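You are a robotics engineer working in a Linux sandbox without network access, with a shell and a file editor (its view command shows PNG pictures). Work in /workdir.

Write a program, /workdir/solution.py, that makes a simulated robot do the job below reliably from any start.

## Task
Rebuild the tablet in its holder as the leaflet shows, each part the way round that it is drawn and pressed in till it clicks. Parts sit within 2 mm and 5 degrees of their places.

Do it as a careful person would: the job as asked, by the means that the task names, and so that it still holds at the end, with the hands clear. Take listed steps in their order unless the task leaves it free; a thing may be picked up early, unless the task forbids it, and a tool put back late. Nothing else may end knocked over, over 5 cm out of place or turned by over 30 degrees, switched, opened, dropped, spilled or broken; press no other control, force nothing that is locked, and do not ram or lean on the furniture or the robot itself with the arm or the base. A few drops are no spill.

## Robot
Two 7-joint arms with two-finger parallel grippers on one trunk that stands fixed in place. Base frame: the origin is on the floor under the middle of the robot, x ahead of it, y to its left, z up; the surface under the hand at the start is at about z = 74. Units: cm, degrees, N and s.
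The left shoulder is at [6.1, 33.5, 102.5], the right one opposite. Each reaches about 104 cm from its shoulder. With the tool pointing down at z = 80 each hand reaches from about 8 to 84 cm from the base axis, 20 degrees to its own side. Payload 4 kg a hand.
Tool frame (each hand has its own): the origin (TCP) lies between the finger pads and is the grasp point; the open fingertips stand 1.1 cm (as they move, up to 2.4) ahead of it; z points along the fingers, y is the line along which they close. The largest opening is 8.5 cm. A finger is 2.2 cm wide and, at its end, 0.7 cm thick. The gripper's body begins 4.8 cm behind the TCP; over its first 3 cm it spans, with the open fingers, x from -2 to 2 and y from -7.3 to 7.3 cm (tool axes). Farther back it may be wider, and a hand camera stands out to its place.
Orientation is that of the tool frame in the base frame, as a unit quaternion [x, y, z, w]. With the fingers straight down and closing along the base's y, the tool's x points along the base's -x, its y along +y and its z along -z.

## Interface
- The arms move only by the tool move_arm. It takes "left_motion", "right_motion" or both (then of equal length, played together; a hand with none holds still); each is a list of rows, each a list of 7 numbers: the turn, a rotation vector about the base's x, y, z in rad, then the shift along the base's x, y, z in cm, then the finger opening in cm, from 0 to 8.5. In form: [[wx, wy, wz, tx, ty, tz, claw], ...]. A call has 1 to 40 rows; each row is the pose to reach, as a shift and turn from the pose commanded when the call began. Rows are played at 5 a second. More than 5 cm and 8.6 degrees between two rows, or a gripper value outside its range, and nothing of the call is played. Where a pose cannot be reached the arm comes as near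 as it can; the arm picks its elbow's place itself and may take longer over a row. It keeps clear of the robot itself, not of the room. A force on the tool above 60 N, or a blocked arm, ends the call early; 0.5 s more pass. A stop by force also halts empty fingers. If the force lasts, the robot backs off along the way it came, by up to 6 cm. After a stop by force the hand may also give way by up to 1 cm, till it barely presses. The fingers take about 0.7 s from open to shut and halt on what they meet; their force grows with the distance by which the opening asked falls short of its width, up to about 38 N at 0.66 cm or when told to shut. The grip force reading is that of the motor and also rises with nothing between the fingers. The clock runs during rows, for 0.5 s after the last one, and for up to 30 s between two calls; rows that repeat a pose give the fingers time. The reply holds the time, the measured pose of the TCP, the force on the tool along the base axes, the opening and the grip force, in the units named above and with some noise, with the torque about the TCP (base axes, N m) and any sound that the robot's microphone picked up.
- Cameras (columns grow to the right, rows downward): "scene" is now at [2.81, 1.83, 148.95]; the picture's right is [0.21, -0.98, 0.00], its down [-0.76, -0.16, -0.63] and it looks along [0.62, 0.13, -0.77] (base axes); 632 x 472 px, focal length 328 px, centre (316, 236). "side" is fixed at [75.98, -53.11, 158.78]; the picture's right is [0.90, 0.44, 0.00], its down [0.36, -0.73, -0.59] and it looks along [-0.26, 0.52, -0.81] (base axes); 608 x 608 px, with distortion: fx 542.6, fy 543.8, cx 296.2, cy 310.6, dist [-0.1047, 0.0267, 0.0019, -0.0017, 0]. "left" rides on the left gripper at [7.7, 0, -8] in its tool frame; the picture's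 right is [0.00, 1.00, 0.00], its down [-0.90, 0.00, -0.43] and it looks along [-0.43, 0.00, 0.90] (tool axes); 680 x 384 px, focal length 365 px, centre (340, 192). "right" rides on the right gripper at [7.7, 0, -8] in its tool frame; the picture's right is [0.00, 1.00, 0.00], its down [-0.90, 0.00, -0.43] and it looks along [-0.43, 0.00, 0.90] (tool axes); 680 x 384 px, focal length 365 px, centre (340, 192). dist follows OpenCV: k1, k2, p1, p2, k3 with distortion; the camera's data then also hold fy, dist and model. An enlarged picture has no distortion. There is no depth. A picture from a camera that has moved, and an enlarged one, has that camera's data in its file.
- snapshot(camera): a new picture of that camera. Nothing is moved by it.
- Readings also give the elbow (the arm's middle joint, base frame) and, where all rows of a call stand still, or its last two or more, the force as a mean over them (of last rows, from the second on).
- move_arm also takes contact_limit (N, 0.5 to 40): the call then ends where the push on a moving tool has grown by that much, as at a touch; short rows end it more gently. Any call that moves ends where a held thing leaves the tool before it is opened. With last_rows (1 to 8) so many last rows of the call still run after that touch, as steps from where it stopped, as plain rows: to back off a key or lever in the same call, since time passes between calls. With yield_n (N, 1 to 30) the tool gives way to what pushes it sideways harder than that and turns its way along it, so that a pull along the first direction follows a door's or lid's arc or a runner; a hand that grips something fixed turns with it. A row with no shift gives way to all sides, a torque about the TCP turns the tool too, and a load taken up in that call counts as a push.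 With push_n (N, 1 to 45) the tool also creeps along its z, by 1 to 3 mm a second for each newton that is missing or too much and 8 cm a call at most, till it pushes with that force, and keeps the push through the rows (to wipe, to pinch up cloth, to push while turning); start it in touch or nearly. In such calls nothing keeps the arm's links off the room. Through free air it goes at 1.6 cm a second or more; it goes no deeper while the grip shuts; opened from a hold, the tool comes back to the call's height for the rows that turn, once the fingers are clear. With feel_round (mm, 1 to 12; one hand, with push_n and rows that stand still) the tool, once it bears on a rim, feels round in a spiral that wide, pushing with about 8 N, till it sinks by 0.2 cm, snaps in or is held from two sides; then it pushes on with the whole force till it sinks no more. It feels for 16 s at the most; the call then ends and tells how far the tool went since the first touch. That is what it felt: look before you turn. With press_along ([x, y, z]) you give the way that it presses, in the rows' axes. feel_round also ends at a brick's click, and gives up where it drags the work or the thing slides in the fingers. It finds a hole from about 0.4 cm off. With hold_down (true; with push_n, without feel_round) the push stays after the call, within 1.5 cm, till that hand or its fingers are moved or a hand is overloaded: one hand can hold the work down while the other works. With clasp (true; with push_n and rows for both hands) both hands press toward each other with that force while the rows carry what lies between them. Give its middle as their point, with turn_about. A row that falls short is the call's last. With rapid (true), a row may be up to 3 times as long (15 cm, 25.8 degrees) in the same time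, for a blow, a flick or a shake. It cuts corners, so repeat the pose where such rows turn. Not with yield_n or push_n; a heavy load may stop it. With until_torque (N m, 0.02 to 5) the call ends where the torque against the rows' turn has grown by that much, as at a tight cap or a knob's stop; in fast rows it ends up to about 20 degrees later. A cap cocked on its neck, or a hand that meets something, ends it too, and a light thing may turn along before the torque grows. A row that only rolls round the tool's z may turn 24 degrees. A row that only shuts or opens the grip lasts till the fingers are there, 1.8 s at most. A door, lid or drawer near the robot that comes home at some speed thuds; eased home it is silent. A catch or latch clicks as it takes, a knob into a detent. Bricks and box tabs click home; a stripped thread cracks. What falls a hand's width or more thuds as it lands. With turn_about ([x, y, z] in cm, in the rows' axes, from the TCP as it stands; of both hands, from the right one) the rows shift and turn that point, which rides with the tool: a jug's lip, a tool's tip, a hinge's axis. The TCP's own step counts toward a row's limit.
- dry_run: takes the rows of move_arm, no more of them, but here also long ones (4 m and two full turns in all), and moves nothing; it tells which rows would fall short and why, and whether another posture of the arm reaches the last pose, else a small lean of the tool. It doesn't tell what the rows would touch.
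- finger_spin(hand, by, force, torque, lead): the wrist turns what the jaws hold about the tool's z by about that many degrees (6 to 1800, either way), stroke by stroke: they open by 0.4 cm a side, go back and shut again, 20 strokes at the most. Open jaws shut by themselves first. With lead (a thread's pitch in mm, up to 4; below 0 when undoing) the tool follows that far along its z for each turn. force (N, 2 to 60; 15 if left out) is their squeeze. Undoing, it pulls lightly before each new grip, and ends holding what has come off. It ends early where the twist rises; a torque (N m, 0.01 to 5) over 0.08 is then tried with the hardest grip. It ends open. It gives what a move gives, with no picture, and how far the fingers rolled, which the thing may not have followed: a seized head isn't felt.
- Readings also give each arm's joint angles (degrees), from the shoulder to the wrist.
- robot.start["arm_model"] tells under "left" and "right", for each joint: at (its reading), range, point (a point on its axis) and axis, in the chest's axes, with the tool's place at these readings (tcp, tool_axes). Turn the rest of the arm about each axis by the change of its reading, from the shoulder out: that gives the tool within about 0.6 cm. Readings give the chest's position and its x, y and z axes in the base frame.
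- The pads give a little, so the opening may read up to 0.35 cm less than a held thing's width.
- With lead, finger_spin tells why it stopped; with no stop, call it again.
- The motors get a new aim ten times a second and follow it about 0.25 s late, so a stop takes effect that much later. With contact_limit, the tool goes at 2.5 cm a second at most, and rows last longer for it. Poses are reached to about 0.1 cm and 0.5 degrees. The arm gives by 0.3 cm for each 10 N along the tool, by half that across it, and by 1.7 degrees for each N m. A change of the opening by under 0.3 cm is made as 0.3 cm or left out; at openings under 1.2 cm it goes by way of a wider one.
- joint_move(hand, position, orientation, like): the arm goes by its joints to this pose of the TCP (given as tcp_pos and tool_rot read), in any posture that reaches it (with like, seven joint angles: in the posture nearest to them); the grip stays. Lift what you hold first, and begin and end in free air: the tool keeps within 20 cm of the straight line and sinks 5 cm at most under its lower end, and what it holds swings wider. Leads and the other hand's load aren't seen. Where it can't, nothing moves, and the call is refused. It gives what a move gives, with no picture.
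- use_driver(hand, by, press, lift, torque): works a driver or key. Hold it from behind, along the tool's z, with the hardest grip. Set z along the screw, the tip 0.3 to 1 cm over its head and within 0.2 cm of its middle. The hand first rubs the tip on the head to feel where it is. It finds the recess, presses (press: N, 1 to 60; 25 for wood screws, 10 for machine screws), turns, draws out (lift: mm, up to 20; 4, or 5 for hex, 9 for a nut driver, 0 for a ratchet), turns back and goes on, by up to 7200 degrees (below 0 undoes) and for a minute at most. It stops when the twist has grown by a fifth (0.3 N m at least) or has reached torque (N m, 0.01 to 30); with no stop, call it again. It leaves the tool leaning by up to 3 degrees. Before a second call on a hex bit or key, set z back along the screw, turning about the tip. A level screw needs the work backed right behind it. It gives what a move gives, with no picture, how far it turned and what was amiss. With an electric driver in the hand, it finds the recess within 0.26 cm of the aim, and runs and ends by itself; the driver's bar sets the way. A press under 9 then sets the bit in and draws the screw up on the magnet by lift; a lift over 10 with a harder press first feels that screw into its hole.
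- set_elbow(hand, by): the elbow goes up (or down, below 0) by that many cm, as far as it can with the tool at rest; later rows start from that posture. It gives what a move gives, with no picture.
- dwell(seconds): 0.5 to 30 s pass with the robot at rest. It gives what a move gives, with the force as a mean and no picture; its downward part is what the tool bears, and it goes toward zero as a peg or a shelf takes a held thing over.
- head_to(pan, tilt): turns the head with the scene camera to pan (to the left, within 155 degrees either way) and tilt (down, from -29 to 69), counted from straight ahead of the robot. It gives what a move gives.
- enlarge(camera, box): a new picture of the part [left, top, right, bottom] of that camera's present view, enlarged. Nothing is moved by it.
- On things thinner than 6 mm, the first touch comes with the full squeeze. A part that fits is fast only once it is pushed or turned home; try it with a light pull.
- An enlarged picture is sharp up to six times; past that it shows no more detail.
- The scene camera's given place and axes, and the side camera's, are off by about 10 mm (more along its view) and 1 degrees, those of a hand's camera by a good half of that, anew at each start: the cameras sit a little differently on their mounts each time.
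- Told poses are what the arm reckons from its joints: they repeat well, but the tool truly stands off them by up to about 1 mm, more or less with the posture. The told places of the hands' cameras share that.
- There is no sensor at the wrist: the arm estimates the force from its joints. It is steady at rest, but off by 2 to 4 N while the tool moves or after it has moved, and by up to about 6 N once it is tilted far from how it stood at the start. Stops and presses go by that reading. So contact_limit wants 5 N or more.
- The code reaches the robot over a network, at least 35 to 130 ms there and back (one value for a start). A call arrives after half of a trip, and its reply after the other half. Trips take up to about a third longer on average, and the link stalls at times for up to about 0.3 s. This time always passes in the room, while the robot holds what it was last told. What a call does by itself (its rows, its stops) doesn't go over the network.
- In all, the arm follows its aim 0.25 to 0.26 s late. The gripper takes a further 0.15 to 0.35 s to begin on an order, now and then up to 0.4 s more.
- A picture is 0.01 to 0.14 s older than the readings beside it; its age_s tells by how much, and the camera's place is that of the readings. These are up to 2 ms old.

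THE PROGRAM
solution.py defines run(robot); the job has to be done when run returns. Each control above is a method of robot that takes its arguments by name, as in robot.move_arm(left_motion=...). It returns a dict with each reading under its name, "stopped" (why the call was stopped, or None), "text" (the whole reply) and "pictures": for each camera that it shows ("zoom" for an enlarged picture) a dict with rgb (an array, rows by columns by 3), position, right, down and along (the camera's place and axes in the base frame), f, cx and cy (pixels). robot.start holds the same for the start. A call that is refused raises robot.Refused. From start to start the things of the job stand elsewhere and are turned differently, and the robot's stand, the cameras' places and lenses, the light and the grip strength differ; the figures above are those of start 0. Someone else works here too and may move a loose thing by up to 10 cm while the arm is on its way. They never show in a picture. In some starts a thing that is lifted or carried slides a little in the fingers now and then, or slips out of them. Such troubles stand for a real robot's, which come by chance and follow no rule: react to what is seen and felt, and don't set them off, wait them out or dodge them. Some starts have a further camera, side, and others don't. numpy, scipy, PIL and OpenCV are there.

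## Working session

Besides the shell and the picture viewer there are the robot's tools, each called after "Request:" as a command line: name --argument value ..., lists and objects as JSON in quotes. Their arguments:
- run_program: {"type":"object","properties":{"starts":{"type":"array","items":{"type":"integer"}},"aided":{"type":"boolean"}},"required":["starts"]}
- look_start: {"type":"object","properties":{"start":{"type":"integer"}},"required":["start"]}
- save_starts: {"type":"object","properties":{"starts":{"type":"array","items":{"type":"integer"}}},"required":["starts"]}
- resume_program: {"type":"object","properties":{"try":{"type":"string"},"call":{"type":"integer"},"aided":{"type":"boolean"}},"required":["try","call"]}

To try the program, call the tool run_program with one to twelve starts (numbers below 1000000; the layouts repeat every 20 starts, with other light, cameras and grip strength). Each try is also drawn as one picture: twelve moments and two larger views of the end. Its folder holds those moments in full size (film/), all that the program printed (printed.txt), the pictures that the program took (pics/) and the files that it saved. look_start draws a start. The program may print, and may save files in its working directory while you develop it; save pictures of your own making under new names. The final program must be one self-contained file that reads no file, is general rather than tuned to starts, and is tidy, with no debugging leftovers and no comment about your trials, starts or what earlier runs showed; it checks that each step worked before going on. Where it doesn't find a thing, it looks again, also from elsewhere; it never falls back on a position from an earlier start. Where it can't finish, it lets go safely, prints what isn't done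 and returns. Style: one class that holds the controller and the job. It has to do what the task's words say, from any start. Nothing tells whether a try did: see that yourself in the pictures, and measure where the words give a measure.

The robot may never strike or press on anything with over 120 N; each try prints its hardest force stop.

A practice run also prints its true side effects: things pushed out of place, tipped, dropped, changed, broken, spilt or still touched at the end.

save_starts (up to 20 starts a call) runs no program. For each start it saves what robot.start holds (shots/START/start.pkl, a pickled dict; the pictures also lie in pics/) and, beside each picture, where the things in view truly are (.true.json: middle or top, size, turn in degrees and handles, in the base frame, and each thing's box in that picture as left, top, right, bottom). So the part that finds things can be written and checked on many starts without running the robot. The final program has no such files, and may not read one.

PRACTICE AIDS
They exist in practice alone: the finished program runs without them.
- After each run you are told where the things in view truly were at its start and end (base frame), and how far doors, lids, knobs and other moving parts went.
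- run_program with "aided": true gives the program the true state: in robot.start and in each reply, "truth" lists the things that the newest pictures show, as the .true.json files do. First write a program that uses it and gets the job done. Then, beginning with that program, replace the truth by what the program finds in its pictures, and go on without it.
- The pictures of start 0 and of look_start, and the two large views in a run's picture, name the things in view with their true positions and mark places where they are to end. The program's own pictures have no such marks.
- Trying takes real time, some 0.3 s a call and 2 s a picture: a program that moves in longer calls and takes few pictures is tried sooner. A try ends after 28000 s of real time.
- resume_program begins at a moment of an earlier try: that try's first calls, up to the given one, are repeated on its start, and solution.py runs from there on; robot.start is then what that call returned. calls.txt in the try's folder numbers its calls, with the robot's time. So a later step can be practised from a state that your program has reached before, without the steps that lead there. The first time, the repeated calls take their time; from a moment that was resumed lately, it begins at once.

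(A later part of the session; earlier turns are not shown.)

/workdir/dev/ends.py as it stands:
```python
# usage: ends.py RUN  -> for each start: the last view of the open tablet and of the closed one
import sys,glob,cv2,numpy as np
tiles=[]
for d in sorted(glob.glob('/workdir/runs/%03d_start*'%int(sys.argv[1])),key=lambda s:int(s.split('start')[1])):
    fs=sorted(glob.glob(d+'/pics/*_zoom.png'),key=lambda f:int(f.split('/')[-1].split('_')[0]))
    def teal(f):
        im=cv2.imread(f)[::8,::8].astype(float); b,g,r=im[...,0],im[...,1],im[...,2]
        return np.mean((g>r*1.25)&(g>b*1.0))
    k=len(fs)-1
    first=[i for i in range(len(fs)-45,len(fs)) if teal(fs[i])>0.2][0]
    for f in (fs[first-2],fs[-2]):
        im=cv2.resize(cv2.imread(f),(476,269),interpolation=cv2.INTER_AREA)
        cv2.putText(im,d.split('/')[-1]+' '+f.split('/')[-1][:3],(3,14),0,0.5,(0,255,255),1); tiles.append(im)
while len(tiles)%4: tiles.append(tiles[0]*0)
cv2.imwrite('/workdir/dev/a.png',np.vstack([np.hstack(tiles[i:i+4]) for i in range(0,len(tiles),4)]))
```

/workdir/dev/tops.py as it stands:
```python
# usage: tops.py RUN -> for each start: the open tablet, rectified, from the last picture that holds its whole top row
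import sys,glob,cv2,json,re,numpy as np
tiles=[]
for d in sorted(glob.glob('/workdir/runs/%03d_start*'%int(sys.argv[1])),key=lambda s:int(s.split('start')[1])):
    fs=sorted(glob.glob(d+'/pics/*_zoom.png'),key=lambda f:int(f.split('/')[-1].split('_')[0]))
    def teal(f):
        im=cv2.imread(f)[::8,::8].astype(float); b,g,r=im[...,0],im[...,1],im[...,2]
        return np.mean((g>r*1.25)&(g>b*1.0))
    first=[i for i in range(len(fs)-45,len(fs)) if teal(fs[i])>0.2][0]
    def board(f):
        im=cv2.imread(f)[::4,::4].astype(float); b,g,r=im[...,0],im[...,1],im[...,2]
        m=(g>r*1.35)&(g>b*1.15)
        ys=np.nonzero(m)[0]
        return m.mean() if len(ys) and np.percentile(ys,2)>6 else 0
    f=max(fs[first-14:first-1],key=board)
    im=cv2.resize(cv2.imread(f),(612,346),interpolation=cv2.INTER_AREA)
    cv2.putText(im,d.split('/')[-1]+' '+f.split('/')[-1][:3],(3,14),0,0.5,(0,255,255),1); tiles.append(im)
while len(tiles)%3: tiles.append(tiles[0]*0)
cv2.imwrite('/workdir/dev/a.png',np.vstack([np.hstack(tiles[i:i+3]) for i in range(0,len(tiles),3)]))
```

Request:
run_program --starts '[103,107,115,81]' --aided true

```text
start 103: the program ran to its end; ended at 166 s after 90 calls; force stops 0; side effects: none; picture: runs/061_start103/film.png
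truly, at the start (base frame, cm): main board middle [68.0, 34.3, 75.7], turned -115.0 degrees; large camera middle [71.6, -17.3, 75.8], turned -115.0 degrees; small camera middle [62.2, -25.5, 75.8], turned -115.0 degrees; card reader middle [65.3, -32.8, 75.7], turned -19.0 degrees; vibration motor middle [59.1, -18.3, 75.7], turned -110.0 degrees; headphone socket middle [66.4, -15.2, 75.8], turned -109.0 degrees; charging board middle [57.0, -23.4, 75.7], turned -110.0 degrees; antenna module middle [69.5, -22.5, 75.7], turned -23.0 degrees; loudspeaker middle [61.2, -13.1, 75.8], turned -111.0 degrees; loudspeaker middle [54.9, -28.6, 75.8], turned -109.0 degrees; tablet battery middle [62.3, 42.3, 75.7], turned -114.0 degrees; tablet battery middle [58.2, 33.6, 75.7], turned -114.0 degrees; wide shield middle [67.4, -27.6, 75.7], turned -21.0 degrees; small shield middle [60.1, -30.7, 75.7], turned -115.0 degrees; back cover middle [86.9, -15.6, 77.0], turned -90.0 degrees; camera window middle [64.3, -20.4, 75.7], turned -115.0 degrees
truly, at the end (base frame, cm): main board middle [68.0, 34.3, 75.7], turned -115.0 degrees; large camera middle [71.6, -17.3, 75.8], turned -115.0 degrees; small camera middle [62.2, -25.5, 75.8], turned -115.0 degrees; card reader middle [65.3, -32.8, 75.7], turned -19.0 degrees; vibration motor middle [64.5, 15.0, 76.3], turned -91.0 degrees; headphone socket middle [66.4, -15.2, 75.8], turned -109.0 degrees; charging board middle [57.0, -23.4, 75.7], turned -110.0 degrees; antenna module middle [69.5, -22.5, 75.7], turned -23.0 degrees; loudspeaker middle [61.2, -13.1, 75.8], turned -111.0 degrees; loudspeaker middle [54.9, -28.6, 75.8], turned -109.0 degrees; tablet battery middle [62.3, 42.3, 75.7], turned -114.0 degrees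; tablet battery middle [58.2, 33.6, 75.7], turned -114.0 degrees; wide shield middle [67.4, -27.6, 75.7], turned -21.0 degrees; small shield middle [60.1, -30.7, 75.7], turned -115.0 degrees; back cover middle [86.9, -15.6, 77.0], turned -90.0 degrees; camera window middle [64.3, -20.4, 75.7], turned -115.0 degrees
0 lines; [] []

start 107: the program ran to its end; ended at 167 s after 93 calls; force stops 0; side effects: none; picture: runs/061_start107/film.png
truly, at the start (base frame, cm): main board middle [72.1, 28.0, 75.7], turned -94.0 degrees; large camera middle [57.4, -18.7, 75.8], turned -61.0 degrees; small camera middle [58.4, -31.2, 75.8], turned -62.0 degrees; card reader middle [66.1, -33.0, 75.7], turned 35.0 degrees; vibration motor middle [50.7, -29.3, 75.7], turned -57.0 degrees; headphone socket middle [52.6, -21.6, 75.8], turned -56.0 degrees; charging board middle [53.7, -34.1, 75.7], turned -57.0 degrees; antenna module middle [60.3, -23.5, 75.7], turned 31.0 degrees; loudspeaker middle [47.8, -24.5, 75.8], turned -58.0 degrees; loudspeaker middle [56.6, -38.9, 75.8], turned -55.0 degrees; tablet battery middle [63.9, 33.4, 75.7], turned -92.0 degrees; tablet battery middle [63.3, 23.8, 75.7], turned -92.0 degrees; wide shield middle [63.2, -28.3, 75.7], turned 32.0 degrees; small shield middle [61.4, -36.0, 75.7], turned -61.0 degrees; back cover middle [85.7, -23.4, 77.0], turned -73.0 degrees; camera window middle [55.5, -26.4, 75.7], turned -61.0 degrees
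truly, at the end (base frame, cm): main board middle [72.1, 28.0, 75.7], turned -94.0 degrees; large camera middle [57.4, -18.7, 75.8], turned -61.0 degrees; small camera middle [58.4, -31.2, 75.8], turned -62.0 degrees; card reader middle [66.1, -33.0, 75.7], turned 35.0 degrees; vibration motor middle [59.5, 10.0, 76.3], turned -92.0 degrees; headphone socket middle [52.6, -21.6, 75.8], turned -56.0 degrees; charging board middle [53.7, -34.1, 75.7], turned -57.0 degrees; antenna module middle [60.3, -23.5, 75.7], turned 31.0 degrees; loudspeaker middle [47.8, -24.5, 75.8], turned -58.0 degrees; loudspeaker middle [56.6, -38.9, 75.8], turned -55.0 degrees; tablet battery middle [63.9, 33.4, 75.7], turned -92.0 degrees; tablet battery middle [63.3, 23.8, 75.7], turned -92.0 degrees; wide shield middle [63.2, -28.3, 75.7], turned 32.0 degrees; small shield middle [61.4, -36.0, 75.7], turned -61.0 degrees; back cover middle [85.7, -23.4, 77.0], turned -73.0 degrees; camera window middle [55.5, -26.4, 75.7], turned -61.0 degrees
0 lines; [] []

start 115: the program ran to its end; ended at 317 s after 235 calls; force stops 0; side effects: none; picture: runs/061_start115/film.png
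truly, at the start (base frame, cm): main board middle [78.3, 28.2, 75.7], turned -93.0 degrees; large camera middle [59.5, -22.3, 75.8], turned -92.0 degrees; small camera middle [54.1, -33.6, 75.8], turned -92.0 degrees; card reader middle [59.8, -39.1, 75.7], turned 4.0 degrees; vibration motor middle [48.4, -28.1, 75.7], turned -87.0 degrees; headphone socket middle [53.9, -22.4, 75.8], turned -86.0 degrees; charging board middle [48.5, -33.7, 75.7], turned -87.0 degrees; antenna module middle [59.6, -27.9, 75.7], turned 1.0 degrees; loudspeaker middle [48.3, -22.5, 75.8], turned -88.0 degrees; loudspeaker middle [48.6, -39.3, 75.8], turned -86.0 degrees; tablet battery middle [70.0, 33.5, 75.7], turned -92.0 degrees; tablet battery middle [69.4, 23.9, 75.7], turned -92.0 degrees; wide shield middle [59.7, -33.5, 75.7], turned 2.0 degrees; small shield middle [54.2, -39.2, 75.7], turned -92.0 degrees; back cover middle [83.5, -34.7, 77.0], turned -63.0 degrees; camera window middle [54.0, -28.0, 75.7], turned -91.0 degrees
truly, at the end (base frame, cm): main board middle [78.3, 28.2, 75.7], turned -93.0 degrees; large camera middle [59.5, -22.3, 75.8], turned -92.0 degrees; small camera middle [54.1, -33.6, 75.8], turned -92.0 degrees; card reader middle [59.8, -39.1, 75.7], turned 4.0 degrees; vibration motor middle [64.5, 5.0, 76.3], turned -100.0 degrees; headphone socket middle [53.9, -22.4, 75.8], turned -86.0 degrees; charging board middle [48.5, -33.7, 75.7], turned -87.0 degrees; antenna module middle [59.6, -27.9, 75.7], turned 1.0 degrees; loudspeaker middle [48.3, -22.5, 75.8], turned -88.0 degrees; loudspeaker middle [48.6, -39.3, 75.8], turned -86.0 degrees; tablet battery middle [70.0, 33.5, 75.7], turned -92.0 degrees; tablet battery middle [69.4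, 23.9, 75.7], turned -92.0 degrees; wide shield middle [59.7, -33.5, 75.7], turned 2.0 degrees; small shield middle [54.2, -39.2, 75.7], turned -92.0 degrees; back cover middle [83.5, -34.7, 77.0], turned -63.0 degrees; camera window middle [54.0, -28.0, 75.7], turned -91.0 degrees
0 lines; [] []

start 81: the program ran to its end; ended at 228 s after 146 calls; force stops 0; side effects: none; picture: runs/061_start81/film.png
truly, at the start (base frame, cm): main board middle [66.3, 23.0, 75.7], turned -91.0 degrees; large camera middle [59.7, -21.0, 75.8], turned -83.0 degrees; small camera middle [56.1, -33.0, 75.8], turned -83.0 degrees; card reader middle [62.6, -37.5, 75.7], turned 13.0 degrees; vibration motor middle [49.6, -28.5, 75.7], turned -78.0 degrees; headphone socket middle [54.1, -22.0, 75.8], turned -77.0 degrees; charging board middle [50.6, -34.0, 75.7], turned -78.0 degrees; antenna module middle [60.7, -26.5, 75.7], turned 10.0 degrees; loudspeaker middle [48.6, -23.0, 75.8], turned -79.0 degrees; loudspeaker middle [51.6, -39.5, 75.8], turned -77.0 degrees; tablet battery middle [57.8, 28.0, 75.7], turned -90.0 degrees; tablet battery middle [57.6, 18.4, 75.7], turned -90.0 degrees; wide shield middle [61.6, -32.0, 75.7], turned 11.0 degrees; small shield middle [57.1, -38.5, 75.7], turned -83.0 degrees; back cover middle [78.3, -28.9, 77.0], turned -114.0 degrees; camera window middle [55.1, -27.5, 75.7], turned -82.0 degrees
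truly, at the end (base frame, cm): main board middle [66.3, 23.0, 75.7], turned -91.0 degrees; large camera middle [59.7, -21.0, 75.8], turned -83.0 degrees; small camera middle [56.1, -33.0, 75.8], turned -83.0 degrees; card reader middle [62.6, -37.5, 75.7], turned 13.0 degrees; vibration motor middle [64.5, 5.1, 76.3], turned -79.0 degrees; headphone socket middle [54.1, -22.0, 75.8], turned -77.0 degrees; charging board middle [50.6, -34.0, 75.7], turned -78.0 degrees; antenna module middle [60.6, -26.5, 75.7], turned 10.0 degrees; loudspeaker middle [48.6, -23.0, 75.8], turned -79.0 degrees; loudspeaker middle [51.6, -39.5, 75.8], turned -77.0 degrees; tablet battery middle [57.8, 28.0, 75.7], turned -90.0 degrees; tablet battery middle [57.6, 18.4, 75.7], turned -90.0 degrees; wide shield middle [61.6, -32.0, 75.7], turned 11.0 degrees; small shield middle [57.1, -38.5, 75.7], turned -83.0 degrees; back cover middle [78.3, -28.9, 77.0], turned -114.0 degrees; camera window middle [55.1, -27.5, 75.7], turned -82.0 degrees
0 lines; [] []
```

```bash
cd /workdir && cp backups/solution_v11.py solution.py; for d in runs/061_*; do echo $d; grep -h "TRIAL\|FAIL\|BACK" $d/log.txt | cut -c1-220; done
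```

```text
runs/061_start103
 154.0 TRIAL 1 0 ([64.5, 15.0, 76.6], -91.0, 0) ([64.5, 15.0, 76.3], -91.0, 0) [0.02, 0.0, 0.02] [[-0.02, -0.0]]
 162.7 FAIL 0 the grip missed it
runs/061_start107
 154.7 TRIAL 1 -2 ([59.6, 10.0, 76.5], -90.0, 1) ([59.5, 10.0, 76.3], -92.0, 0) [0.02, -0.01, -0.03] [[-0.02, 0.01]]
 162.9 FAIL 0 the grip missed it
runs/061_start115
 157.9 TRIAL 1 0 ([64.5, 5.0, 76.5], -91.0, 2) ([64.5, 5.0, 76.3], -91.0, 0) [0.03, 0.0, 0.03] [[-0.03, -0.0]]
 183.8 BACK (([48.6, -28.0, 75.8], -90.0, 1), ([48.5, -28.0, 75.7], -90.0, 0), [-0.07, 0.06, 0.06], [[0.0, 0.05], [-0.03, -0.06], [-0.02, 0.04], [-0.03, 0.03]])
 205.4 TRIAL 1 -2 ([64.5, 5.0, 76.5], -93.0, 1) ([64.5, 5.0, 76.3], -95.0, 0) [-0.02, -0.01, -0.02] [[0.02, 0.01]]
 232.2 BACK (([48.5, -28.1, 75.7], -92.0, 0), ([48.5, -28.1, 75.7], -92.0, 0), [-0.07, -0.04, 0.06], [[-0.05, 0.06], [0.07, 0.05], [-0.04, -0.07], [-0.04, -0.07]])
 254.7 TRIAL 0 -3 ([64.5, 4.9, 76.5], -96.0, 2) ([64.5, 4.9, 76.3], -99.0, 0) [0.02, -0.04, -0.0] [[-0.02, 0.04]]
 277.8 BACK (([48.6, -28.0, 75.8], -96.0, 1), ([48.6, -28.0, 75.7], -96.0, 0), [-0.02, -0.01, 0.04], [[0.02, 0.01]])
 303.4 TRIAL 1 0 ([64.5, 4.9, 76.5], -100.0, 0) ([64.5, 4.9, 76.3], -100.0, 0) [0.01, -0.06, 0.07] [[0.02, -0.03], [0.02, 0.06], [-0.0, -0.04], [-0.01, -0.04]]
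 312.6 FAIL 3 the grip missed it
runs/061_start81
 164.5 TRIAL 1 12 ([64.6, 5.1, 76.5], -90.0, 1) ([64.5, 5.0, 76.3], -78.0, 0) [-0.03, 0.05, -0.02] [[-0.03, 0.06], [0.02, -0.04], [0.01, -0.03], [-0.03, 0.06]]
 189.4 BACK (([49.6, -28.4, 75.7], -66.0, 0), ([49.6, -28.5, 75.7], -66.0, 0), [0.0, 0.02, 0.13], [[-0.08, -0.01], [-0.0, -0.02]])
 215.0 TRIAL 1 0 ([64.5, 5.1, 76.5], -79.0, 0) ([64.5, 5.1, 76.3], -79.0, 0) [0.01, 0.03, 0.01] [[0.02, -0.02], [0.01, -0.03], [-0.03, 0.04], [-0.03, 0.04]]
 224.5 FAIL 1 the grip missed it
```

```bash
cd /workdir && cp backups/src_v12/c_job.py src/c_job.py && python3 dev/build.py final && awk 'length>120' solution.py; grep -c LOGR solution.py; diff solution.py backups/solution_v11.py; cp solution.py backups/solution_v13.py; rm -rf backups/src_v13; cp -r src backups/src_v13; python3 -m pyflakes solution.py 2>&1 | head
```

```text
0
868,871d867
<         if match < 0.6 and base is TABLET:  # a grip may have lifted it onto the holder's rim
<             shifted = [fit([view], edges, known @ shift(u, v), 0.8, [0.5, 0.5, 0.1, 0, 0, 2])
<                        for u in (-1, 0, 1) for v in (-1, 0, 1)]
<             seen, match = best_of([(seen, match)] + [entry for entry in shifted if entry[1] > 0.72])
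1533,1545d1528
<     def reseat(self, base):
<         """Draws the open tablet back into its holder if a grip has lifted it onto the holder's rim."""
<         hand = self.nearer_hand(self.holder[:3, 3])
<         for depth in (0, 0.5, 0.7, 0.9):
<             tablet = self.poses[TABLET.name]
<             way = to_vector(inverse(tablet) @ self.holder) * [1, 1, 0, 0, 0, 1]
<             if norm(way[:2]) < 0.3 and abs(way[5]) < 2:
<                 return
<             if depth:  # the first round only takes a better look; the longer way makes up for the arm's give
<                 self.draw(hand, tablet @ shift(0, -1.5), tablet @ from_vector(1.6 * way) @ inverse(tablet), 5.5, depth)
<             self.view_from_above(hand, self.holder[:3, 3], 22)
<             self.refresh(hand, base)
< 
1548,1551c1531
<         fresh = self.work.before is None
<         if fresh and base is not COVER:
<             self.reseat(base)
<         place = self.poses[base.name] @ seat
---
>         place, fresh = self.poses[base.name] @ seat, self.work.before is None
python3.13: No module named pyflakes
```

Request:
run_program --starts '[120,122,123,124,125,127,128,129,130,131]'

```text
start 120: the program ran to its end; ended at 970 s after 730 calls; force stops 0; side effects: none; picture: runs/062_start120/film.png
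truly, at the start (base frame, cm): main board middle [59.0, 38.5, 75.7], turned -80.0 degrees; large camera middle [65.0, -5.4, 75.8], turned -91.0 degrees; small camera middle [59.6, -16.7, 75.8], turned -92.0 degrees; card reader middle [65.4, -22.2, 75.7], turned 5.0 degrees; vibration motor middle [53.9, -11.3, 75.7], turned -87.0 degrees; headphone socket middle [59.4, -5.5, 75.8], turned -86.0 degrees; charging board middle [54.0, -16.9, 75.7], turned -87.0 degrees; antenna module middle [65.1, -11.0, 75.7], turned 1.0 degrees; loudspeaker middle [53.8, -5.7, 75.8], turned -88.0 degrees; loudspeaker middle [54.2, -22.5, 75.8], turned -85.0 degrees; tablet battery middle [49.7, 41.8, 75.7], turned -79.0 degrees; tablet battery middle [51.3, 32.3, 75.7], turned -79.0 degrees; wide shield middle [65.2, -16.6, 75.7], turned 2.0 degrees; small shield middle [59.8, -22.3, 75.7], turned -92.0 degrees; back cover middle [82.5, -14.1, 77.0], turned -96.0 degrees; camera window middle [59.5, -11.1, 75.7], turned -91.0 degrees
truly, at the end (base frame, cm): main board middle [64.2, 12.8, 76.2], turned -90.0 degrees; large camera middle [64.4, 20.0, 76.3], turned -90.0 degrees; small camera middle [64.5, 6.0, 76.2], turned -90.0 degrees; card reader middle [61.9, 20.0, 76.2], turned -90.0 degrees; vibration motor middle [59.5, 20.0, 76.2], turned -90.0 degrees; headphone socket middle [64.5, 3.6, 76.2], turned -90.0 degrees; charging board middle [61.6, 3.8, 76.2], turned -90.0 degrees; antenna module middle [59.1, 4.0, 76.2], turned -90.0 degrees; loudspeaker middle [56.2, 4.0, 76.3], turned -90.0 degrees; loudspeaker middle [56.2, 20.0, 76.3], turned -91.0 degrees; tablet battery middle [58.5, 8.9, 76.2], turned -90.0 degrees; tablet battery middle [58.5, 15.1, 76.2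], turned -90.0 degrees; wide shield middle [64.2, 15.4, 76.3], turned -90.0 degrees; small shield middle [64.2, 11.4, 76.3], turned -90.0 degrees; back cover middle [60.0, 12.0, 76.6], turned -90.0 degrees; camera window middle [64.4, 20.0, 77.0], turned -90.0 degrees
The tablet is rebuilt.

start 122: the program ran to its end; ended at 955 s after 728 calls; force stops 0; side effects: none; picture: runs/062_start122/film.png
truly, at the start (base frame, cm): main board middle [60.8, 27.7, 75.7], turned -87.0 degrees; large camera middle [58.1, -18.1, 75.8], turned -100.0 degrees; small camera middle [51.1, -28.5, 75.8], turned -100.0 degrees; card reader middle [56.0, -34.8, 75.7], turned -4.0 degrees; vibration motor middle [46.3, -22.3, 75.7], turned -96.0 degrees; headphone socket middle [52.6, -17.4, 75.8], turned -95.0 degrees; charging board middle [45.6, -27.8, 75.7], turned -96.0 degrees; antenna module middle [57.4, -23.7, 75.7], turned -8.0 degrees; loudspeaker middle [47.0, -16.7, 75.8], turned -96.0 degrees; loudspeaker middle [44.9, -33.4, 75.8], turned -94.0 degrees; tablet battery middle [52.0, 32.1, 75.7], turned -86.0 degrees; tablet battery middle [52.4, 22.5, 75.7], turned -86.0 degrees; wide shield middle [56.7, -29.3, 75.7], turned -7.0 degrees; small shield middle [50.4, -34.1, 75.7], turned -100.0 degrees; back cover middle [82.1, -26.8, 77.0], turned -102.0 degrees; camera window middle [51.9, -23.0, 75.7], turned -100.0 degrees
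truly, at the end (base frame, cm): main board middle [64.2, 2.8, 76.2], turned -90.0 degrees; large camera middle [64.4, 10.0, 76.3], turned -90.0 degrees; small camera middle [64.5, -4.0, 76.2], turned -90.0 degrees; card reader middle [61.9, 10.0, 76.2], turned -90.0 degrees; vibration motor middle [59.5, 10.0, 76.2], turned -91.0 degrees; headphone socket middle [64.5, -6.4, 76.2], turned -90.0 degrees; charging board middle [61.6, -6.2, 76.2], turned -90.0 degrees; antenna module middle [59.1, -6.0, 76.2], turned -90.0 degrees; loudspeaker middle [56.2, 10.0, 76.3], turned -90.0 degrees; loudspeaker middle [56.2, -6.0, 76.3], turned -90.0 degrees; tablet battery middle [58.5, -1.1, 76.2], turned -90.0 degrees; tablet battery middle [58.5, 5.1, 76.2], turned -90.0 degrees; wide shield middle [64.2, 5.4, 76.3], turned -90.0 degrees; small shield middle [64.2, 1.4, 76.3], turned -90.0 degrees; back cover middle [60.0, 2.0, 76.6], turned -90.0 degrees; camera window middle [64.4, 10.0, 77.0], turned -90.0 degrees
The tablet is rebuilt.

start 123: the program ran to its end; ended at 1175 s after 810 calls; force stops 0; side effects: none; picture: runs/062_start123/film.png
truly, at the start (base frame, cm): main board middle [68.0, 34.3, 75.7], turned -115.0 degrees; large camera middle [71.6, -17.3, 75.8], turned -115.0 degrees; small camera middle [62.2, -25.5, 75.8], turned -115.0 degrees; card reader middle [65.3, -32.8, 75.7], turned -19.0 degrees; vibration motor middle [59.1, -18.3, 75.7], turned -110.0 degrees; headphone socket middle [66.4, -15.2, 75.8], turned -109.0 degrees; charging board middle [57.0, -23.4, 75.7], turned -110.0 degrees; antenna module middle [69.5, -22.5, 75.7], turned -23.0 degrees; loudspeaker middle [61.2, -13.1, 75.8], turned -111.0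 degrees; loudspeaker middle [54.9, -28.6, 75.8], turned -109.0 degrees; tablet battery middle [62.3, 42.3, 75.7], turned -114.0 degrees; tablet battery middle [58.2, 33.6, 75.7], turned -114.0 degrees; wide shield middle [67.4, -27.6, 75.7], turned -21.0 degrees; small shield middle [60.1, -30.7, 75.7], turned -115.0 degrees; back cover middle [86.9, -15.6, 77.0], turned -90.0 degrees; camera window middle [64.3, -20.4, 75.7], turned -115.0 degrees
truly, at the end (base frame, cm): main board middle [69.2, 7.8, 76.2], turned -90.0 degrees; large camera middle [69.4, 15.0, 76.3], turned -90.0 degrees; small camera middle [69.5, 1.0, 76.2], turned -89.0 degrees; card reader middle [66.9, 15.0, 76.2], turned -90.0 degrees; vibration motor middle [64.5, 15.0, 76.2], turned -84.0 degrees; headphone socket middle [69.5, -1.4, 76.2], turned -91.0 degrees; charging board middle [66.6, -1.2, 76.2], turned -91.0 degrees; antenna module middle [64.1, -1.0, 76.2], turned -90.0 degrees; loudspeaker middle [61.2, -1.0, 76.3], turned -90.0 degrees; loudspeaker middle [61.2, 15.0, 76.3], turned -90.0 degrees; tablet battery middle [63.5, 3.9, 76.2], turned -90.0 degrees; tablet battery middle [63.5, 10.1, 76.2], turned -90.0 degrees; wide shield middle [69.2, 10.4, 76.3], turned -90.0 degrees; small shield middle [69.2, 6.4, 76.3], turned -89.0 degrees; back cover middle [65.0, 7.0, 76.6], turned -90.0 degrees; camera window middle [69.5, 15.0, 77.0], turned -88.0 degrees
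card reader: the left arm stopped: stopped in row 12 (left hand): the held thing left the tool; the commanded pose is now the measured one
battery: the left arm stopped: stopped in row 5 (left hand): the held thing left the tool; the commanded pose is now the measured one
The tablet is rebuilt.

start 124: the program ran to its end; ended at 932 s after 714 calls; force stops 0; side effects: none; picture: runs/062_start124/film.png
truly, at the start (base frame, cm): main board middle [67.8, 30.0, 75.7], turned -75.0 degrees; large camera middle [50.1, -20.5, 75.8], turned -62.0 degrees; small camera middle [51.1, -33.0, 75.8], turned -62.0 degrees; card reader middle [58.8, -34.9, 75.7], turned 34.0 degrees; vibration motor middle [43.4, -31.1, 75.7], turned -57.0 degrees; headphone socket middle [45.3, -23.4, 75.8], turned -56.0 degrees; charging board middle [46.3, -35.8, 75.7], turned -57.0 degrees; antenna module middle [53.0, -25.3, 75.7], turned 31.0 degrees; loudspeaker middle [40.5, -26.3, 75.8], turned -58.0 degrees; loudspeaker middle [49.2, -40.6, 75.8], turned -56.0 degrees; tablet battery middle [58.2, 32.3, 75.7], turned -74.0 degrees; tablet battery middle [60.7, 23.1, 75.7], turned -73.0 degrees; wide shield middle [55.9, -30.1, 75.7], turned 32.0 degrees; small shield middle [54.0, -37.8, 75.7], turned -62.0 degrees; back cover middle [77.6, -30.0, 77.0], turned -116.0 degrees; camera window middle [48.2, -28.2, 75.7], turned -61.0 degrees
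truly, at the end (base frame, cm): main board middle [64.2, -2.2, 76.2], turned -90.0 degrees; large camera middle [64.4, 5.0, 76.3], turned -90.0 degrees; small camera middle [64.5, -9.0, 76.2], turned -90.0 degrees; card reader middle [61.9, 5.0, 76.2], turned -89.0 degrees; vibration motor middle [59.5, 5.0, 76.2], turned -92.0 degrees; headphone socket middle [64.5, -11.4, 76.2], turned -89.0 degrees; charging board middle [61.6, -11.2, 76.2], turned -89.0 degrees; antenna module middle [59.1, -11.0, 76.2], turned -90.0 degrees; loudspeaker middle [56.2, -11.0, 76.3], turned -89.0 degrees; loudspeaker middle [56.2, 5.0, 76.3], turned -89.0 degrees; tablet battery middle [58.5, -6.1, 76.2], turned -90.0 degrees; tablet battery middle [58.5, 0.1, 76.2], turned -90.0 degrees; wide shield middle [64.2, 0.4, 76.3], turned -89.0 degrees; small shield middle [64.2, -3.6, 76.3], turned -90.0 degrees; back cover middle [60.0, -3.0, 76.6], turned -90.0 degrees; camera window middle [64.4, 5.0, 77.0], turned -89.0 degrees
The tablet is rebuilt.

start 125: the program ran to its end; ended at 970 s after 733 calls; force stops 0; side effects: none; picture: runs/062_start125/film.png
truly, at the start (base frame, cm): main board middle [72.7, 27.3, 75.7], turned -88.0 degrees; large camera middle [68.2, -21.5, 75.8], turned -91.0 degrees; small camera middle [62.9, -32.8, 75.8], turned -92.0 degrees; card reader middle [68.6, -38.3, 75.7], turned 5.0 degrees; vibration motor middle [57.2, -27.3, 75.7], turned -87.0 degrees; headphone socket middle [62.6, -21.6, 75.8], turned -86.0 degrees; charging board middle [57.3, -32.9, 75.7], turned -87.0 degrees; antenna module middle [68.4, -27.1, 75.7], turned 1.0 degrees; loudspeaker middle [57.0, -21.7, 75.8], turned -88.0 degrees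; loudspeaker middle [57.4, -38.5, 75.8], turned -85.0 degrees; tablet battery middle [64.0, 31.8, 75.7], turned -87.0 degrees; tablet battery middle [64.3, 22.2, 75.7], turned -87.0 degrees; wide shield middle [68.5, -32.7, 75.7], turned 2.0 degrees; small shield middle [63.0, -38.4, 75.7], turned -92.0 degrees; back cover middle [85.7, -28.0, 77.0], turned -85.0 degrees; camera window middle [62.8, -27.2, 75.7], turned -91.0 degrees
truly, at the end (base frame, cm): main board middle [69.2, -2.2, 76.2], turned -90.0 degrees; large camera middle [69.4, 5.0, 76.3], turned -91.0 degrees; small camera middle [69.5, -9.0, 76.2], turned -90.0 degrees; card reader middle [66.9, 5.0, 76.2], turned -90.0 degrees; vibration motor middle [64.5, 5.0, 76.2], turned -89.0 degrees; headphone socket middle [69.5, -11.4, 76.2], turned -91.0 degrees; charging board middle [66.6, -11.2, 76.2], turned -90.0 degrees; antenna module middle [64.1, -11.0, 76.2], turned -90.0 degrees; loudspeaker middle [61.2, -11.0, 76.3], turned -90.0 degrees; loudspeaker middle [61.2, 5.0, 76.3], turned -90.0 degrees; tablet battery middle [63.5, -6.1, 76.2], turned -90.0 degrees; tablet battery middle [63.5, 0.1, 76.2], turned -90.0 degrees; wide shield middle [69.2, 0.4, 76.3], turned -90.0 degrees; small shield middle [69.2, -3.6, 76.3], turned -90.0 degrees; back cover middle [65.0, -3.0, 76.6], turned -90.0 degrees; camera window middle [69.5, 5.0, 77.0], turned -90.0 degrees
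The tablet is rebuilt.

start 127: the program ran to its end; ended at 1229 s after 858 calls; force stops 0; side effects: none; picture: runs/062_start127/film.png
truly, at the start (base frame, cm): main board middle [72.1, 28.0, 75.7], turned -94.0 degrees; large camera middle [57.4, -18.7, 75.8], turned -61.0 degrees; small camera middle [58.4, -31.2, 75.8], turned -62.0 degrees; card reader middle [66.1, -33.0, 75.7], turned 35.0 degrees; vibration motor middle [50.7, -29.3, 75.7], turned -57.0 degrees; headphone socket middle [52.6, -21.6, 75.8], turned -56.0 degrees; charging board middle [53.7, -34.1, 75.7], turned -57.0 degrees; antenna module middle [60.3, -23.5, 75.7], turned 31.0 degrees; loudspeaker middle [47.8, -24.5, 75.8], turned -58.0 degrees; loudspeaker middle [56.6, -38.9, 75.8], turned -55.0 degrees; tablet battery middle [63.9, 33.4, 75.7], turned -92.0 degrees; tablet battery middle [63.3, 23.8, 75.7], turned -92.0 degrees; wide shield middle [63.2, -28.3, 75.7], turned 32.0 degrees; small shield middle [61.4, -36.0, 75.7], turned -61.0 degrees; back cover middle [85.7, -23.4, 77.0], turned -73.0 degrees; camera window middle [55.5, -26.4, 75.7], turned -61.0 degrees
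truly, at the end (base frame, cm): main board middle [64.2, 2.8, 76.2], turned -90.0 degrees; large camera middle [64.4, 10.0, 76.3], turned -90.0 degrees; card reader middle [61.9, 10.0, 76.2], turned -90.0 degrees; vibration motor middle [59.5, 10.0, 76.2], turned -55.0 degrees; headphone socket middle [64.5, -6.4, 76.2], turned -90.0 degrees; charging board middle [61.6, -6.2, 76.2], turned -90.0 degrees; antenna module middle [59.1, -6.0, 76.2], turned -90.0 degrees; loudspeaker middle [56.2, -6.0, 76.3], turned -90.0 degrees; loudspeaker middle [56.2, 10.0, 76.3], turned -90.0 degrees; tablet battery middle [58.5, -1.1, 76.2], turned -90.0 degrees; tablet battery middle [58.5, 5.1, 76.2], turned -90.0 degrees; wide shield middle [64.2, 5.4, 76.3], turned -90.0 degrees; small shield middle [64.2, 1.4, 76.3], turned -90.0 degrees; back cover middle [60.0, 2.0, 76.6], turned -90.0 degrees; camera window middle [64.4, 10.0, 77.0], turned -90.0 degrees; stand plate middle [57.8, 2.0, 77.0], turned -90.0 degrees
vibration motor: the right arm stopped: stopped in row 11 (right hand): the held thing left the tool; the commanded pose is now the measured one
vibration motor: there is no room for the fingers
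loudspeaker: the right arm stopped: stopped in row 9 (right hand): the held thing left the tool; the commanded pose is now the measured one
battery: the left arm stopped: stopped in row 3 (left hand): the held thing left the tool; the commanded pose is now the measured one
battery: the left arm stopped: stopped in row 15 (left hand): the held thing left the tool; the commanded pose is now the measured one
The tablet is rebuilt.

start 128: the program ran to its end; ended at 944 s after 716 calls; force stops 0; side effects: none; picture: runs/062_start128/film.png
truly, at the start (base frame, cm): main board middle [73.4, 26.0, 75.7], turned -88.0 degrees; large camera middle [63.3, -27.5, 75.8], turned -109.0 degrees; small camera middle [54.8, -36.7, 75.8], turned -109.0 degrees; card reader middle [58.6, -43.7, 75.7], turned -13.0 degrees; vibration motor middle [50.9, -29.8, 75.7], turned -104.0 degrees; headphone socket middle [57.9, -26.0, 75.8], turned -104.0 degrees; charging board middle [49.4, -35.2, 75.7], turned -105.0 degrees; antenna module middle [61.7, -32.9, 75.7], turned -17.0 degrees; loudspeaker middle [52.5, -24.4, 75.8], turned -105.0 degrees; loudspeaker middle [47.8, -40.6, 75.8], turned -103.0 degrees; tablet battery middle [64.6, 30.5, 75.7], turned -87.0 degrees; tablet battery middle [64.9, 20.9, 75.7], turned -86.0 degrees; wide shield middle [60.1, -38.3, 75.7], turned -15.0 degrees; small shield middle [53.2, -42.1, 75.7], turned -109.0 degrees; back cover middle [80.7, -30.2, 77.0], turned -102.0 degrees; camera window middle [56.3, -31.4, 75.7], turned -109.0 degrees
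truly, at the end (base frame, cm): main board middle [64.2, -2.2, 76.2], turned -90.0 degrees; large camera middle [64.4, 5.0, 76.3], turned -90.0 degrees; small camera middle [64.5, -9.0, 76.2], turned -90.0 degrees; card reader middle [61.9, 5.0, 76.2], turned -90.0 degrees; vibration motor middle [59.5, 5.0, 76.2], turned -101.0 degrees; headphone socket middle [64.5, -11.4, 76.2], turned -91.0 degrees; charging board middle [61.6, -11.2, 76.2], turned -91.0 degrees; antenna module middle [59.1, -11.0, 76.2], turned -90.0 degrees; loudspeaker middle [56.2, 5.0, 76.3], turned -90.0 degrees; loudspeaker middle [56.2, -11.0, 76.3], turned -90.0 degrees; tablet battery middle [58.5, -6.1, 76.2], turned -90.0 degrees; tablet battery middle [58.5, 0.1, 76.2], turned -90.0 degrees; wide shield middle [64.2, 0.4, 76.3], turned -90.0 degrees; small shield middle [64.2, -3.6, 76.3], turned -90.0 degrees; back cover middle [60.0, -3.0, 76.6], turned -90.0 degrees; camera window middle [64.4, 5.0, 77.0], turned -90.0 degrees
The tablet is rebuilt.

start 129: the program ran to its end; ended at 1262 s after 910 calls; force stops 0; side effects: none; picture: runs/062_start129/film.png
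truly, at the start (base frame, cm): main board middle [72.7, 40.2, 75.7], turned -94.0 degrees; large camera middle [76.3, -7.1, 75.8], turned -96.0 degrees; small camera middle [70.0, -18.0, 75.8], turned -96.0 degrees; card reader middle [75.3, -23.9, 75.7], turned 0.0 degrees; vibration motor middle [64.8, -12.1, 75.7], turned -92.0 degrees; headphone socket middle [70.7, -6.8, 75.8], turned -91.0 degrees; charging board middle [64.4, -17.7, 75.7], turned -92.0 degrees; antenna module middle [76.0, -12.7, 75.7], turned -4.0 degrees; loudspeaker middle [65.1, -6.5, 75.8], turned -92.0 degrees; loudspeaker middle [64.1, -23.2, 75.8], turned -90.0 degrees; tablet battery middle [64.5, 45.6, 75.7], turned -93.0 degrees; tablet battery middle [63.8, 36.0, 75.7], turned -93.0 degrees; wide shield middle [75.6, -18.3, 75.7], turned -3.0 degrees; small shield middle [69.7, -23.6, 75.7], turned -96.0 degrees; back cover middle [95.9, -10.2, 77.0], turned -79.0 degrees; camera window middle [70.4, -12.4, 75.7], turned -96.0 degrees
truly, at the end (base frame, cm): main board middle [74.2, 12.8, 76.2], turned -90.0 degrees; large camera middle [74.4, 20.0, 76.3], turned -90.0 degrees; small camera middle [74.5, 6.0, 76.2], turned -90.0 degrees; card reader middle [71.9, 20.0, 76.2], turned -89.0 degrees; vibration motor middle [69.5, 20.0, 76.2], turned -91.0 degrees; headphone socket middle [74.5, 3.6, 76.2], turned -88.0 degrees; charging board middle [71.6, 3.8, 76.2], turned -90.0 degrees; antenna module middle [69.1, 4.0, 76.2], turned -89.0 degrees; loudspeaker middle [66.2, 20.1, 76.3], turned -90.0 degrees; loudspeaker middle [66.2, 4.1, 76.3], turned -89.0 degrees; tablet battery middle [68.5, 8.9, 76.2], turned -90.0 degrees; tablet battery middle [68.5, 15.1, 76.2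], turned -90.0 degrees; wide shield middle [74.2, 15.4, 76.3], turned -90.0 degrees; small shield middle [74.2, 11.4, 76.3], turned -90.0 degrees; back cover middle [70.0, 12.0, 76.6], turned -90.0 degrees; camera window middle [74.4, 20.0, 77.0], turned -89.0 degrees
The tablet is rebuilt.

start 130: the program ran to its end; ended at 1052 s after 777 calls; force stops 0; side effects: none; picture: runs/062_start130/film.png
truly, at the start (base frame, cm): main board middle [73.3, 40.0, 75.7], turned -84.0 degrees; large camera middle [60.0, -6.9, 75.8], turned -70.0 degrees; small camera middle [59.1, -19.4, 75.8], turned -71.0 degrees; card reader middle [66.4, -22.5, 75.7], turned 25.0 degrees; vibration motor middle [51.8, -16.3, 75.7], turned -66.0 degrees; headphone socket middle [54.9, -9.0, 75.8], turned -65.0 degrees; charging board middle [53.9, -21.5, 75.7], turned -66.0 degrees; antenna module middle [62.2, -12.1, 75.7], turned 22.0 degrees; loudspeaker middle [49.7, -11.1, 75.8], turned -67.0 degrees; loudspeaker middle [56.0, -26.7, 75.8], turned -65.0 degrees; tablet battery middle [64.2, 43.9, 75.7], turned -83.0 degrees; tablet battery middle [65.2, 34.4, 75.7], turned -83.0 degrees; wide shield middle [64.3, -17.3, 75.7], turned 23.0 degrees; small shield middle [61.2, -24.6, 75.7], turned -71.0 degrees; back cover middle [83.3, -9.5, 77.0], turned -85.0 degrees; camera window middle [57.0, -14.2, 75.7], turned -70.0 degrees
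truly, at the end (base frame, cm): main board middle [64.2, 12.9, 76.2], turned -90.0 degrees; large camera middle [64.4, 20.1, 76.3], turned -91.0 degrees; small camera middle [64.5, 6.1, 76.2], turned -91.0 degrees; card reader middle [61.9, 20.1, 76.2], turned -90.0 degrees; vibration motor middle [59.5, 20.1, 76.2], turned -90.0 degrees; headphone socket middle [64.5, 3.7, 76.2], turned -92.0 degrees; charging board middle [61.6, 3.9, 76.2], turned -90.0 degrees; antenna module middle [59.1, 4.1, 76.2], turned -90.0 degrees; loudspeaker middle [56.2, 4.1, 76.3], turned -90.0 degrees; loudspeaker middle [56.2, 20.1, 76.3], turned -91.0 degrees; tablet battery middle [58.5, 9.0, 76.2], turned -90.0 degrees; tablet battery middle [58.5, 15.2, 76.2], turned -90.0 degrees; wide shield middle [64.2, 15.5, 76.3], turned -90.0 degrees; small shield middle [64.2, 11.5, 76.3], turned -90.0 degrees; back cover middle [60.0, 12.1, 76.6], turned -90.0 degrees; camera window middle [64.4, 20.1, 77.0], turned -90.0 degrees
antenna: the right arm stopped: stopped in row 18 (right hand): the held thing left the tool; the commanded pose is now the measured one
The tablet is rebuilt.

start 131: the program ran to its end; ended at 1048 s after 750 calls; force stops 0; side effects: none; picture: runs/062_start131/film.png
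truly, at the start (base frame, cm): main board middle [64.4, 24.6, 75.7], turned -105.0 degrees; large camera middle [67.7, -22.2, 75.8], turned -93.0 degrees; small camera middle [62.0, -33.4, 75.8], turned -94.0 degrees; card reader middle [67.5, -39.0, 75.7], turned 3.0 degrees; vibration motor middle [56.4, -27.7, 75.7], turned -89.0 degrees; headphone socket middle [62.1, -22.2, 75.8], turned -88.0 degrees; charging board middle [56.4, -33.3, 75.7], turned -89.0 degrees; antenna module middle [67.6, -27.8, 75.7], turned -1.0 degrees; loudspeaker middle [56.5, -22.1, 75.8], turned -90.0 degrees; loudspeaker middle [56.3, -38.9, 75.8], turned -87.0 degrees; tablet battery middle [57.4, 31.5, 75.7], turned -104.0 degrees; tablet battery middle [54.9, 22.3, 75.7], turned -104.0 degrees; wide shield middle [67.6, -33.4, 75.7], turned 0.0 degrees; small shield middle [61.9, -39.0, 75.7], turned -94.0 degrees; back cover middle [81.3, -29.4, 77.0], turned -100.0 degrees; camera window middle [62.0, -27.8, 75.7], turned -93.0 degrees
truly, at the end (base frame, cm): main board middle [64.2, -2.2, 76.2], turned -90.0 degrees; large camera middle [64.4, 5.0, 76.3], turned -90.0 degrees; small camera middle [64.5, -9.0, 76.2], turned -90.0 degrees; card reader middle [61.9, 5.0, 76.2], turned -90.0 degrees; vibration motor middle [59.5, 5.0, 76.2], turned -91.0 degrees; headphone socket middle [64.5, -11.4, 76.2], turned -89.0 degrees; charging board middle [61.6, -11.2, 76.2], turned -92.0 degrees; antenna module middle [59.1, -11.0, 76.2], turned -89.0 degrees; loudspeaker middle [56.2, -11.0, 76.3], turned -90.0 degrees; loudspeaker middle [56.2, 5.0, 76.3], turned -90.0 degrees; tablet battery middle [58.5, -6.1, 76.2], turned -90.0 degrees; tablet battery middle [58.5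, 0.1, 76.2], turned -90.0 degrees; wide shield middle [64.2, 0.4, 76.3], turned -90.0 degrees; small shield middle [64.2, -3.6, 76.3], turned -90.0 degrees; back cover middle [60.0, -3.0, 76.6], turned -90.0 degrees; camera window middle [64.5, 5.0, 77.0], turned -90.0 degrees
small camera: the right arm stopped: stopped in row 12 (right hand): the held thing left the tool; the commanded pose is now the measured one
The tablet is rebuilt.
```

```bash
cd /workdir && python3 dev/tops.py 062
```

```text
(no output)
```

View /workdir/dev/a.png

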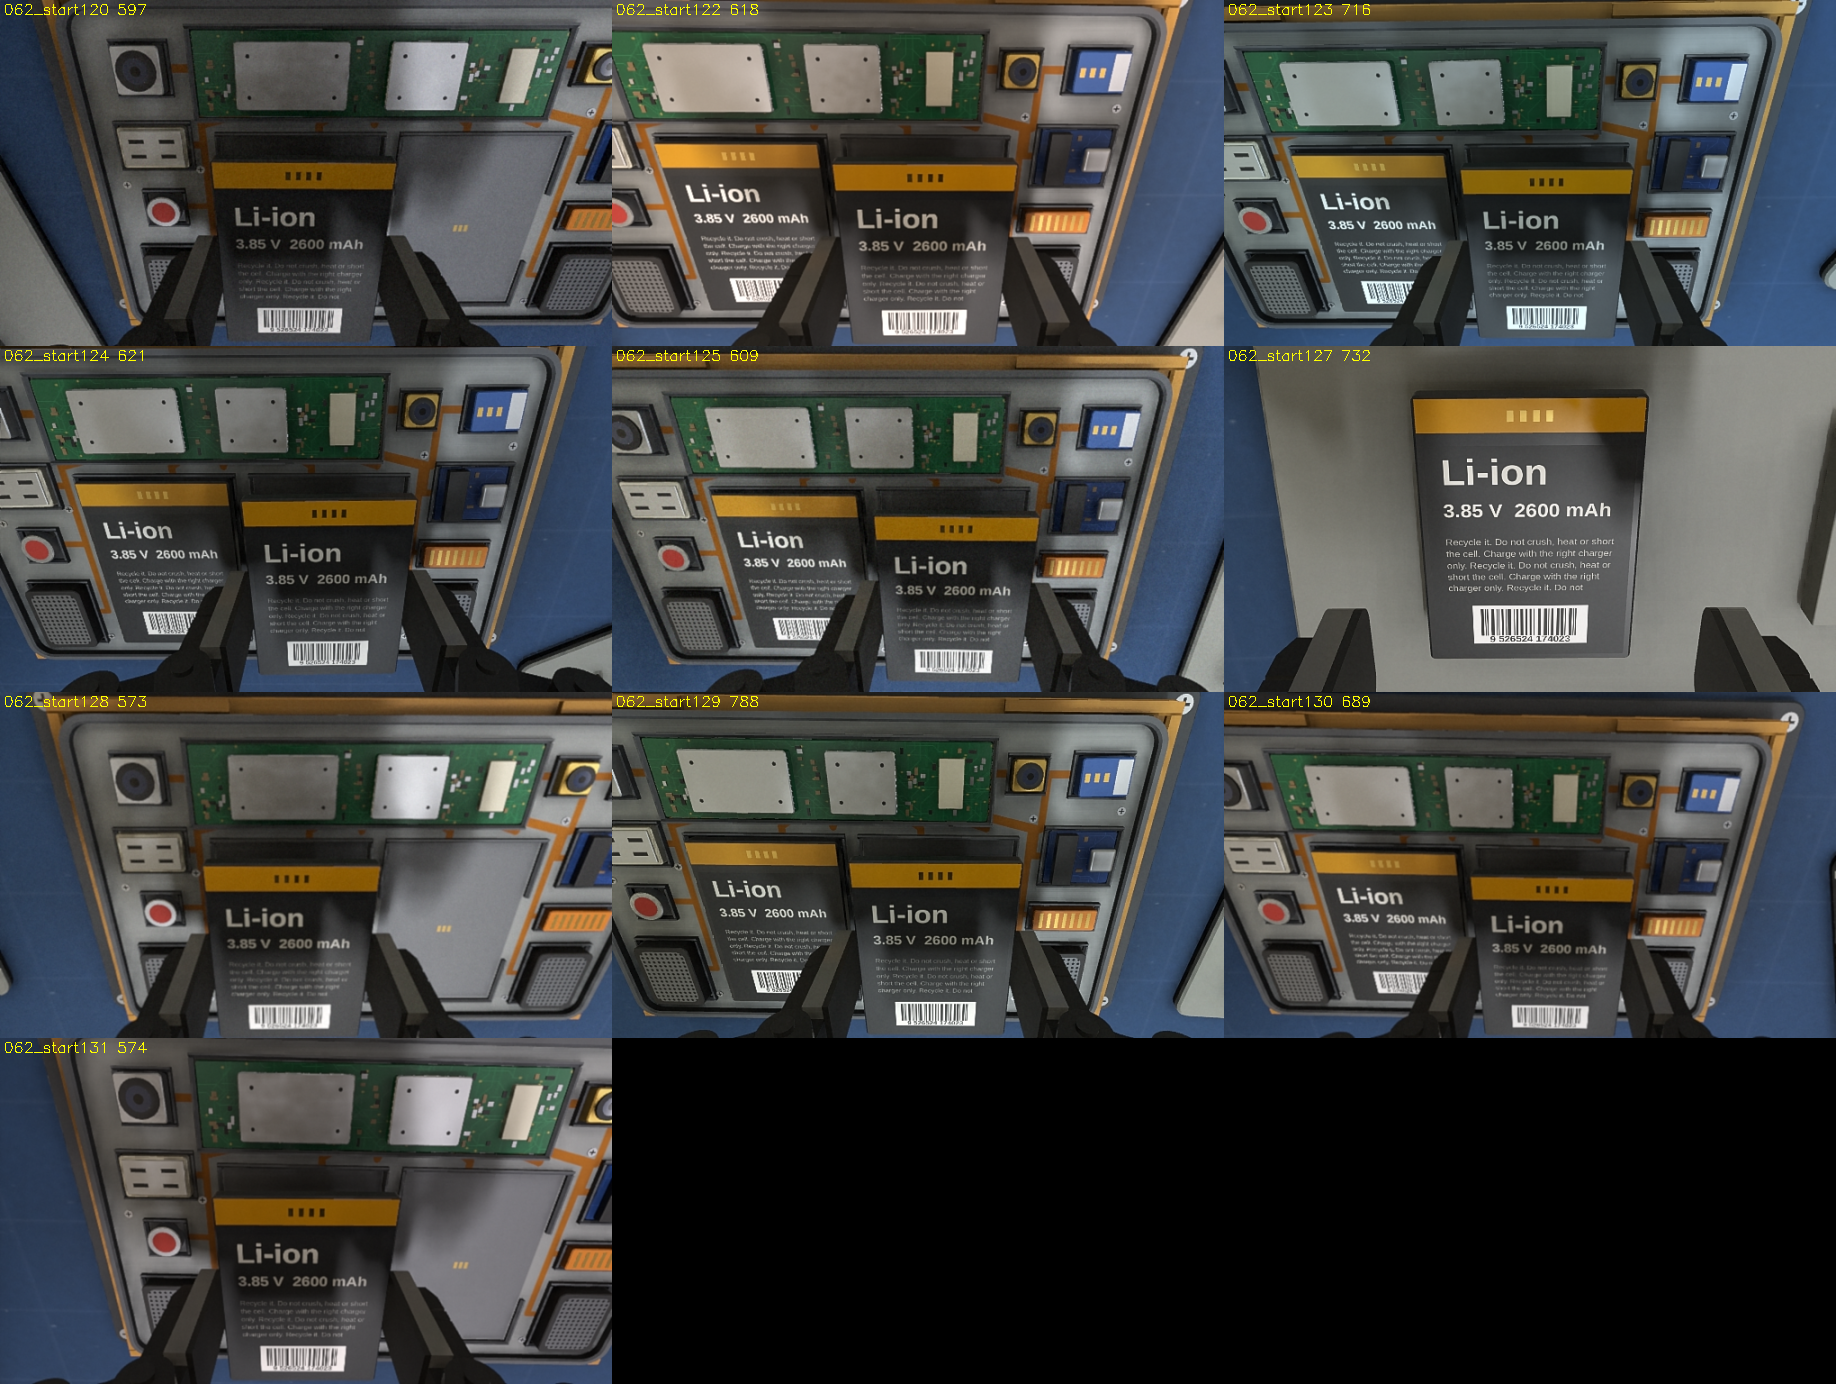

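```bash
cd /workdir && ls runs/062_start127/pics | tail -75 | tr '\n' ' '; python3 dev/ends.py 062
```

```text
779_zoom.png 780_zoom.json 780_zoom.png 790_zoom.json 790_zoom.png 791_zoom.json 791_zoom.png 793_right.json 793_right.png 794_zoom.json 794_zoom.png 797_right.json 797_right.png 799_zoom.json 799_zoom.png 801_zoom.json 801_zoom.png 809_left.json 809_left.png 810_zoom.json 810_zoom.png 819_zoom.json 819_zoom.png 825_zoom.json 825_zoom.png 836_zoom.json 836_zoom.png 840_left.json 840_left.png 843_zoom.json 843_zoom.png 845_zoom.json 845_zoom.png 850_left.json 850_left.png 852_left.json 852_left.png 853_zoom.json 853_zoom.png 856_zoom.json 856_zoom.png 857_zoom.json 857_zoom.png 863_zoom.json 863_zoom.png 864_zoom.json 864_zoom.png 875_zoom.json 875_zoom.png 876_zoom.json 876_zoom.png 880_right.json 880_right.png 883_zoom.json 883_zoom.png 885_zoom.json 885_zoom.png 889_right.json 889_right.png 891_right.json 891_right.png 892_zoom.json 892_zoom.png 895_zoom.json 895_zoom.png 896_zoom.json 896_zoom.png 903_zoom.json 903_zoom.png 904_zoom.json 904_zoom.png 912_zoom.json 912_zoom.png 913_zoom.json 913_zoom.png 
```

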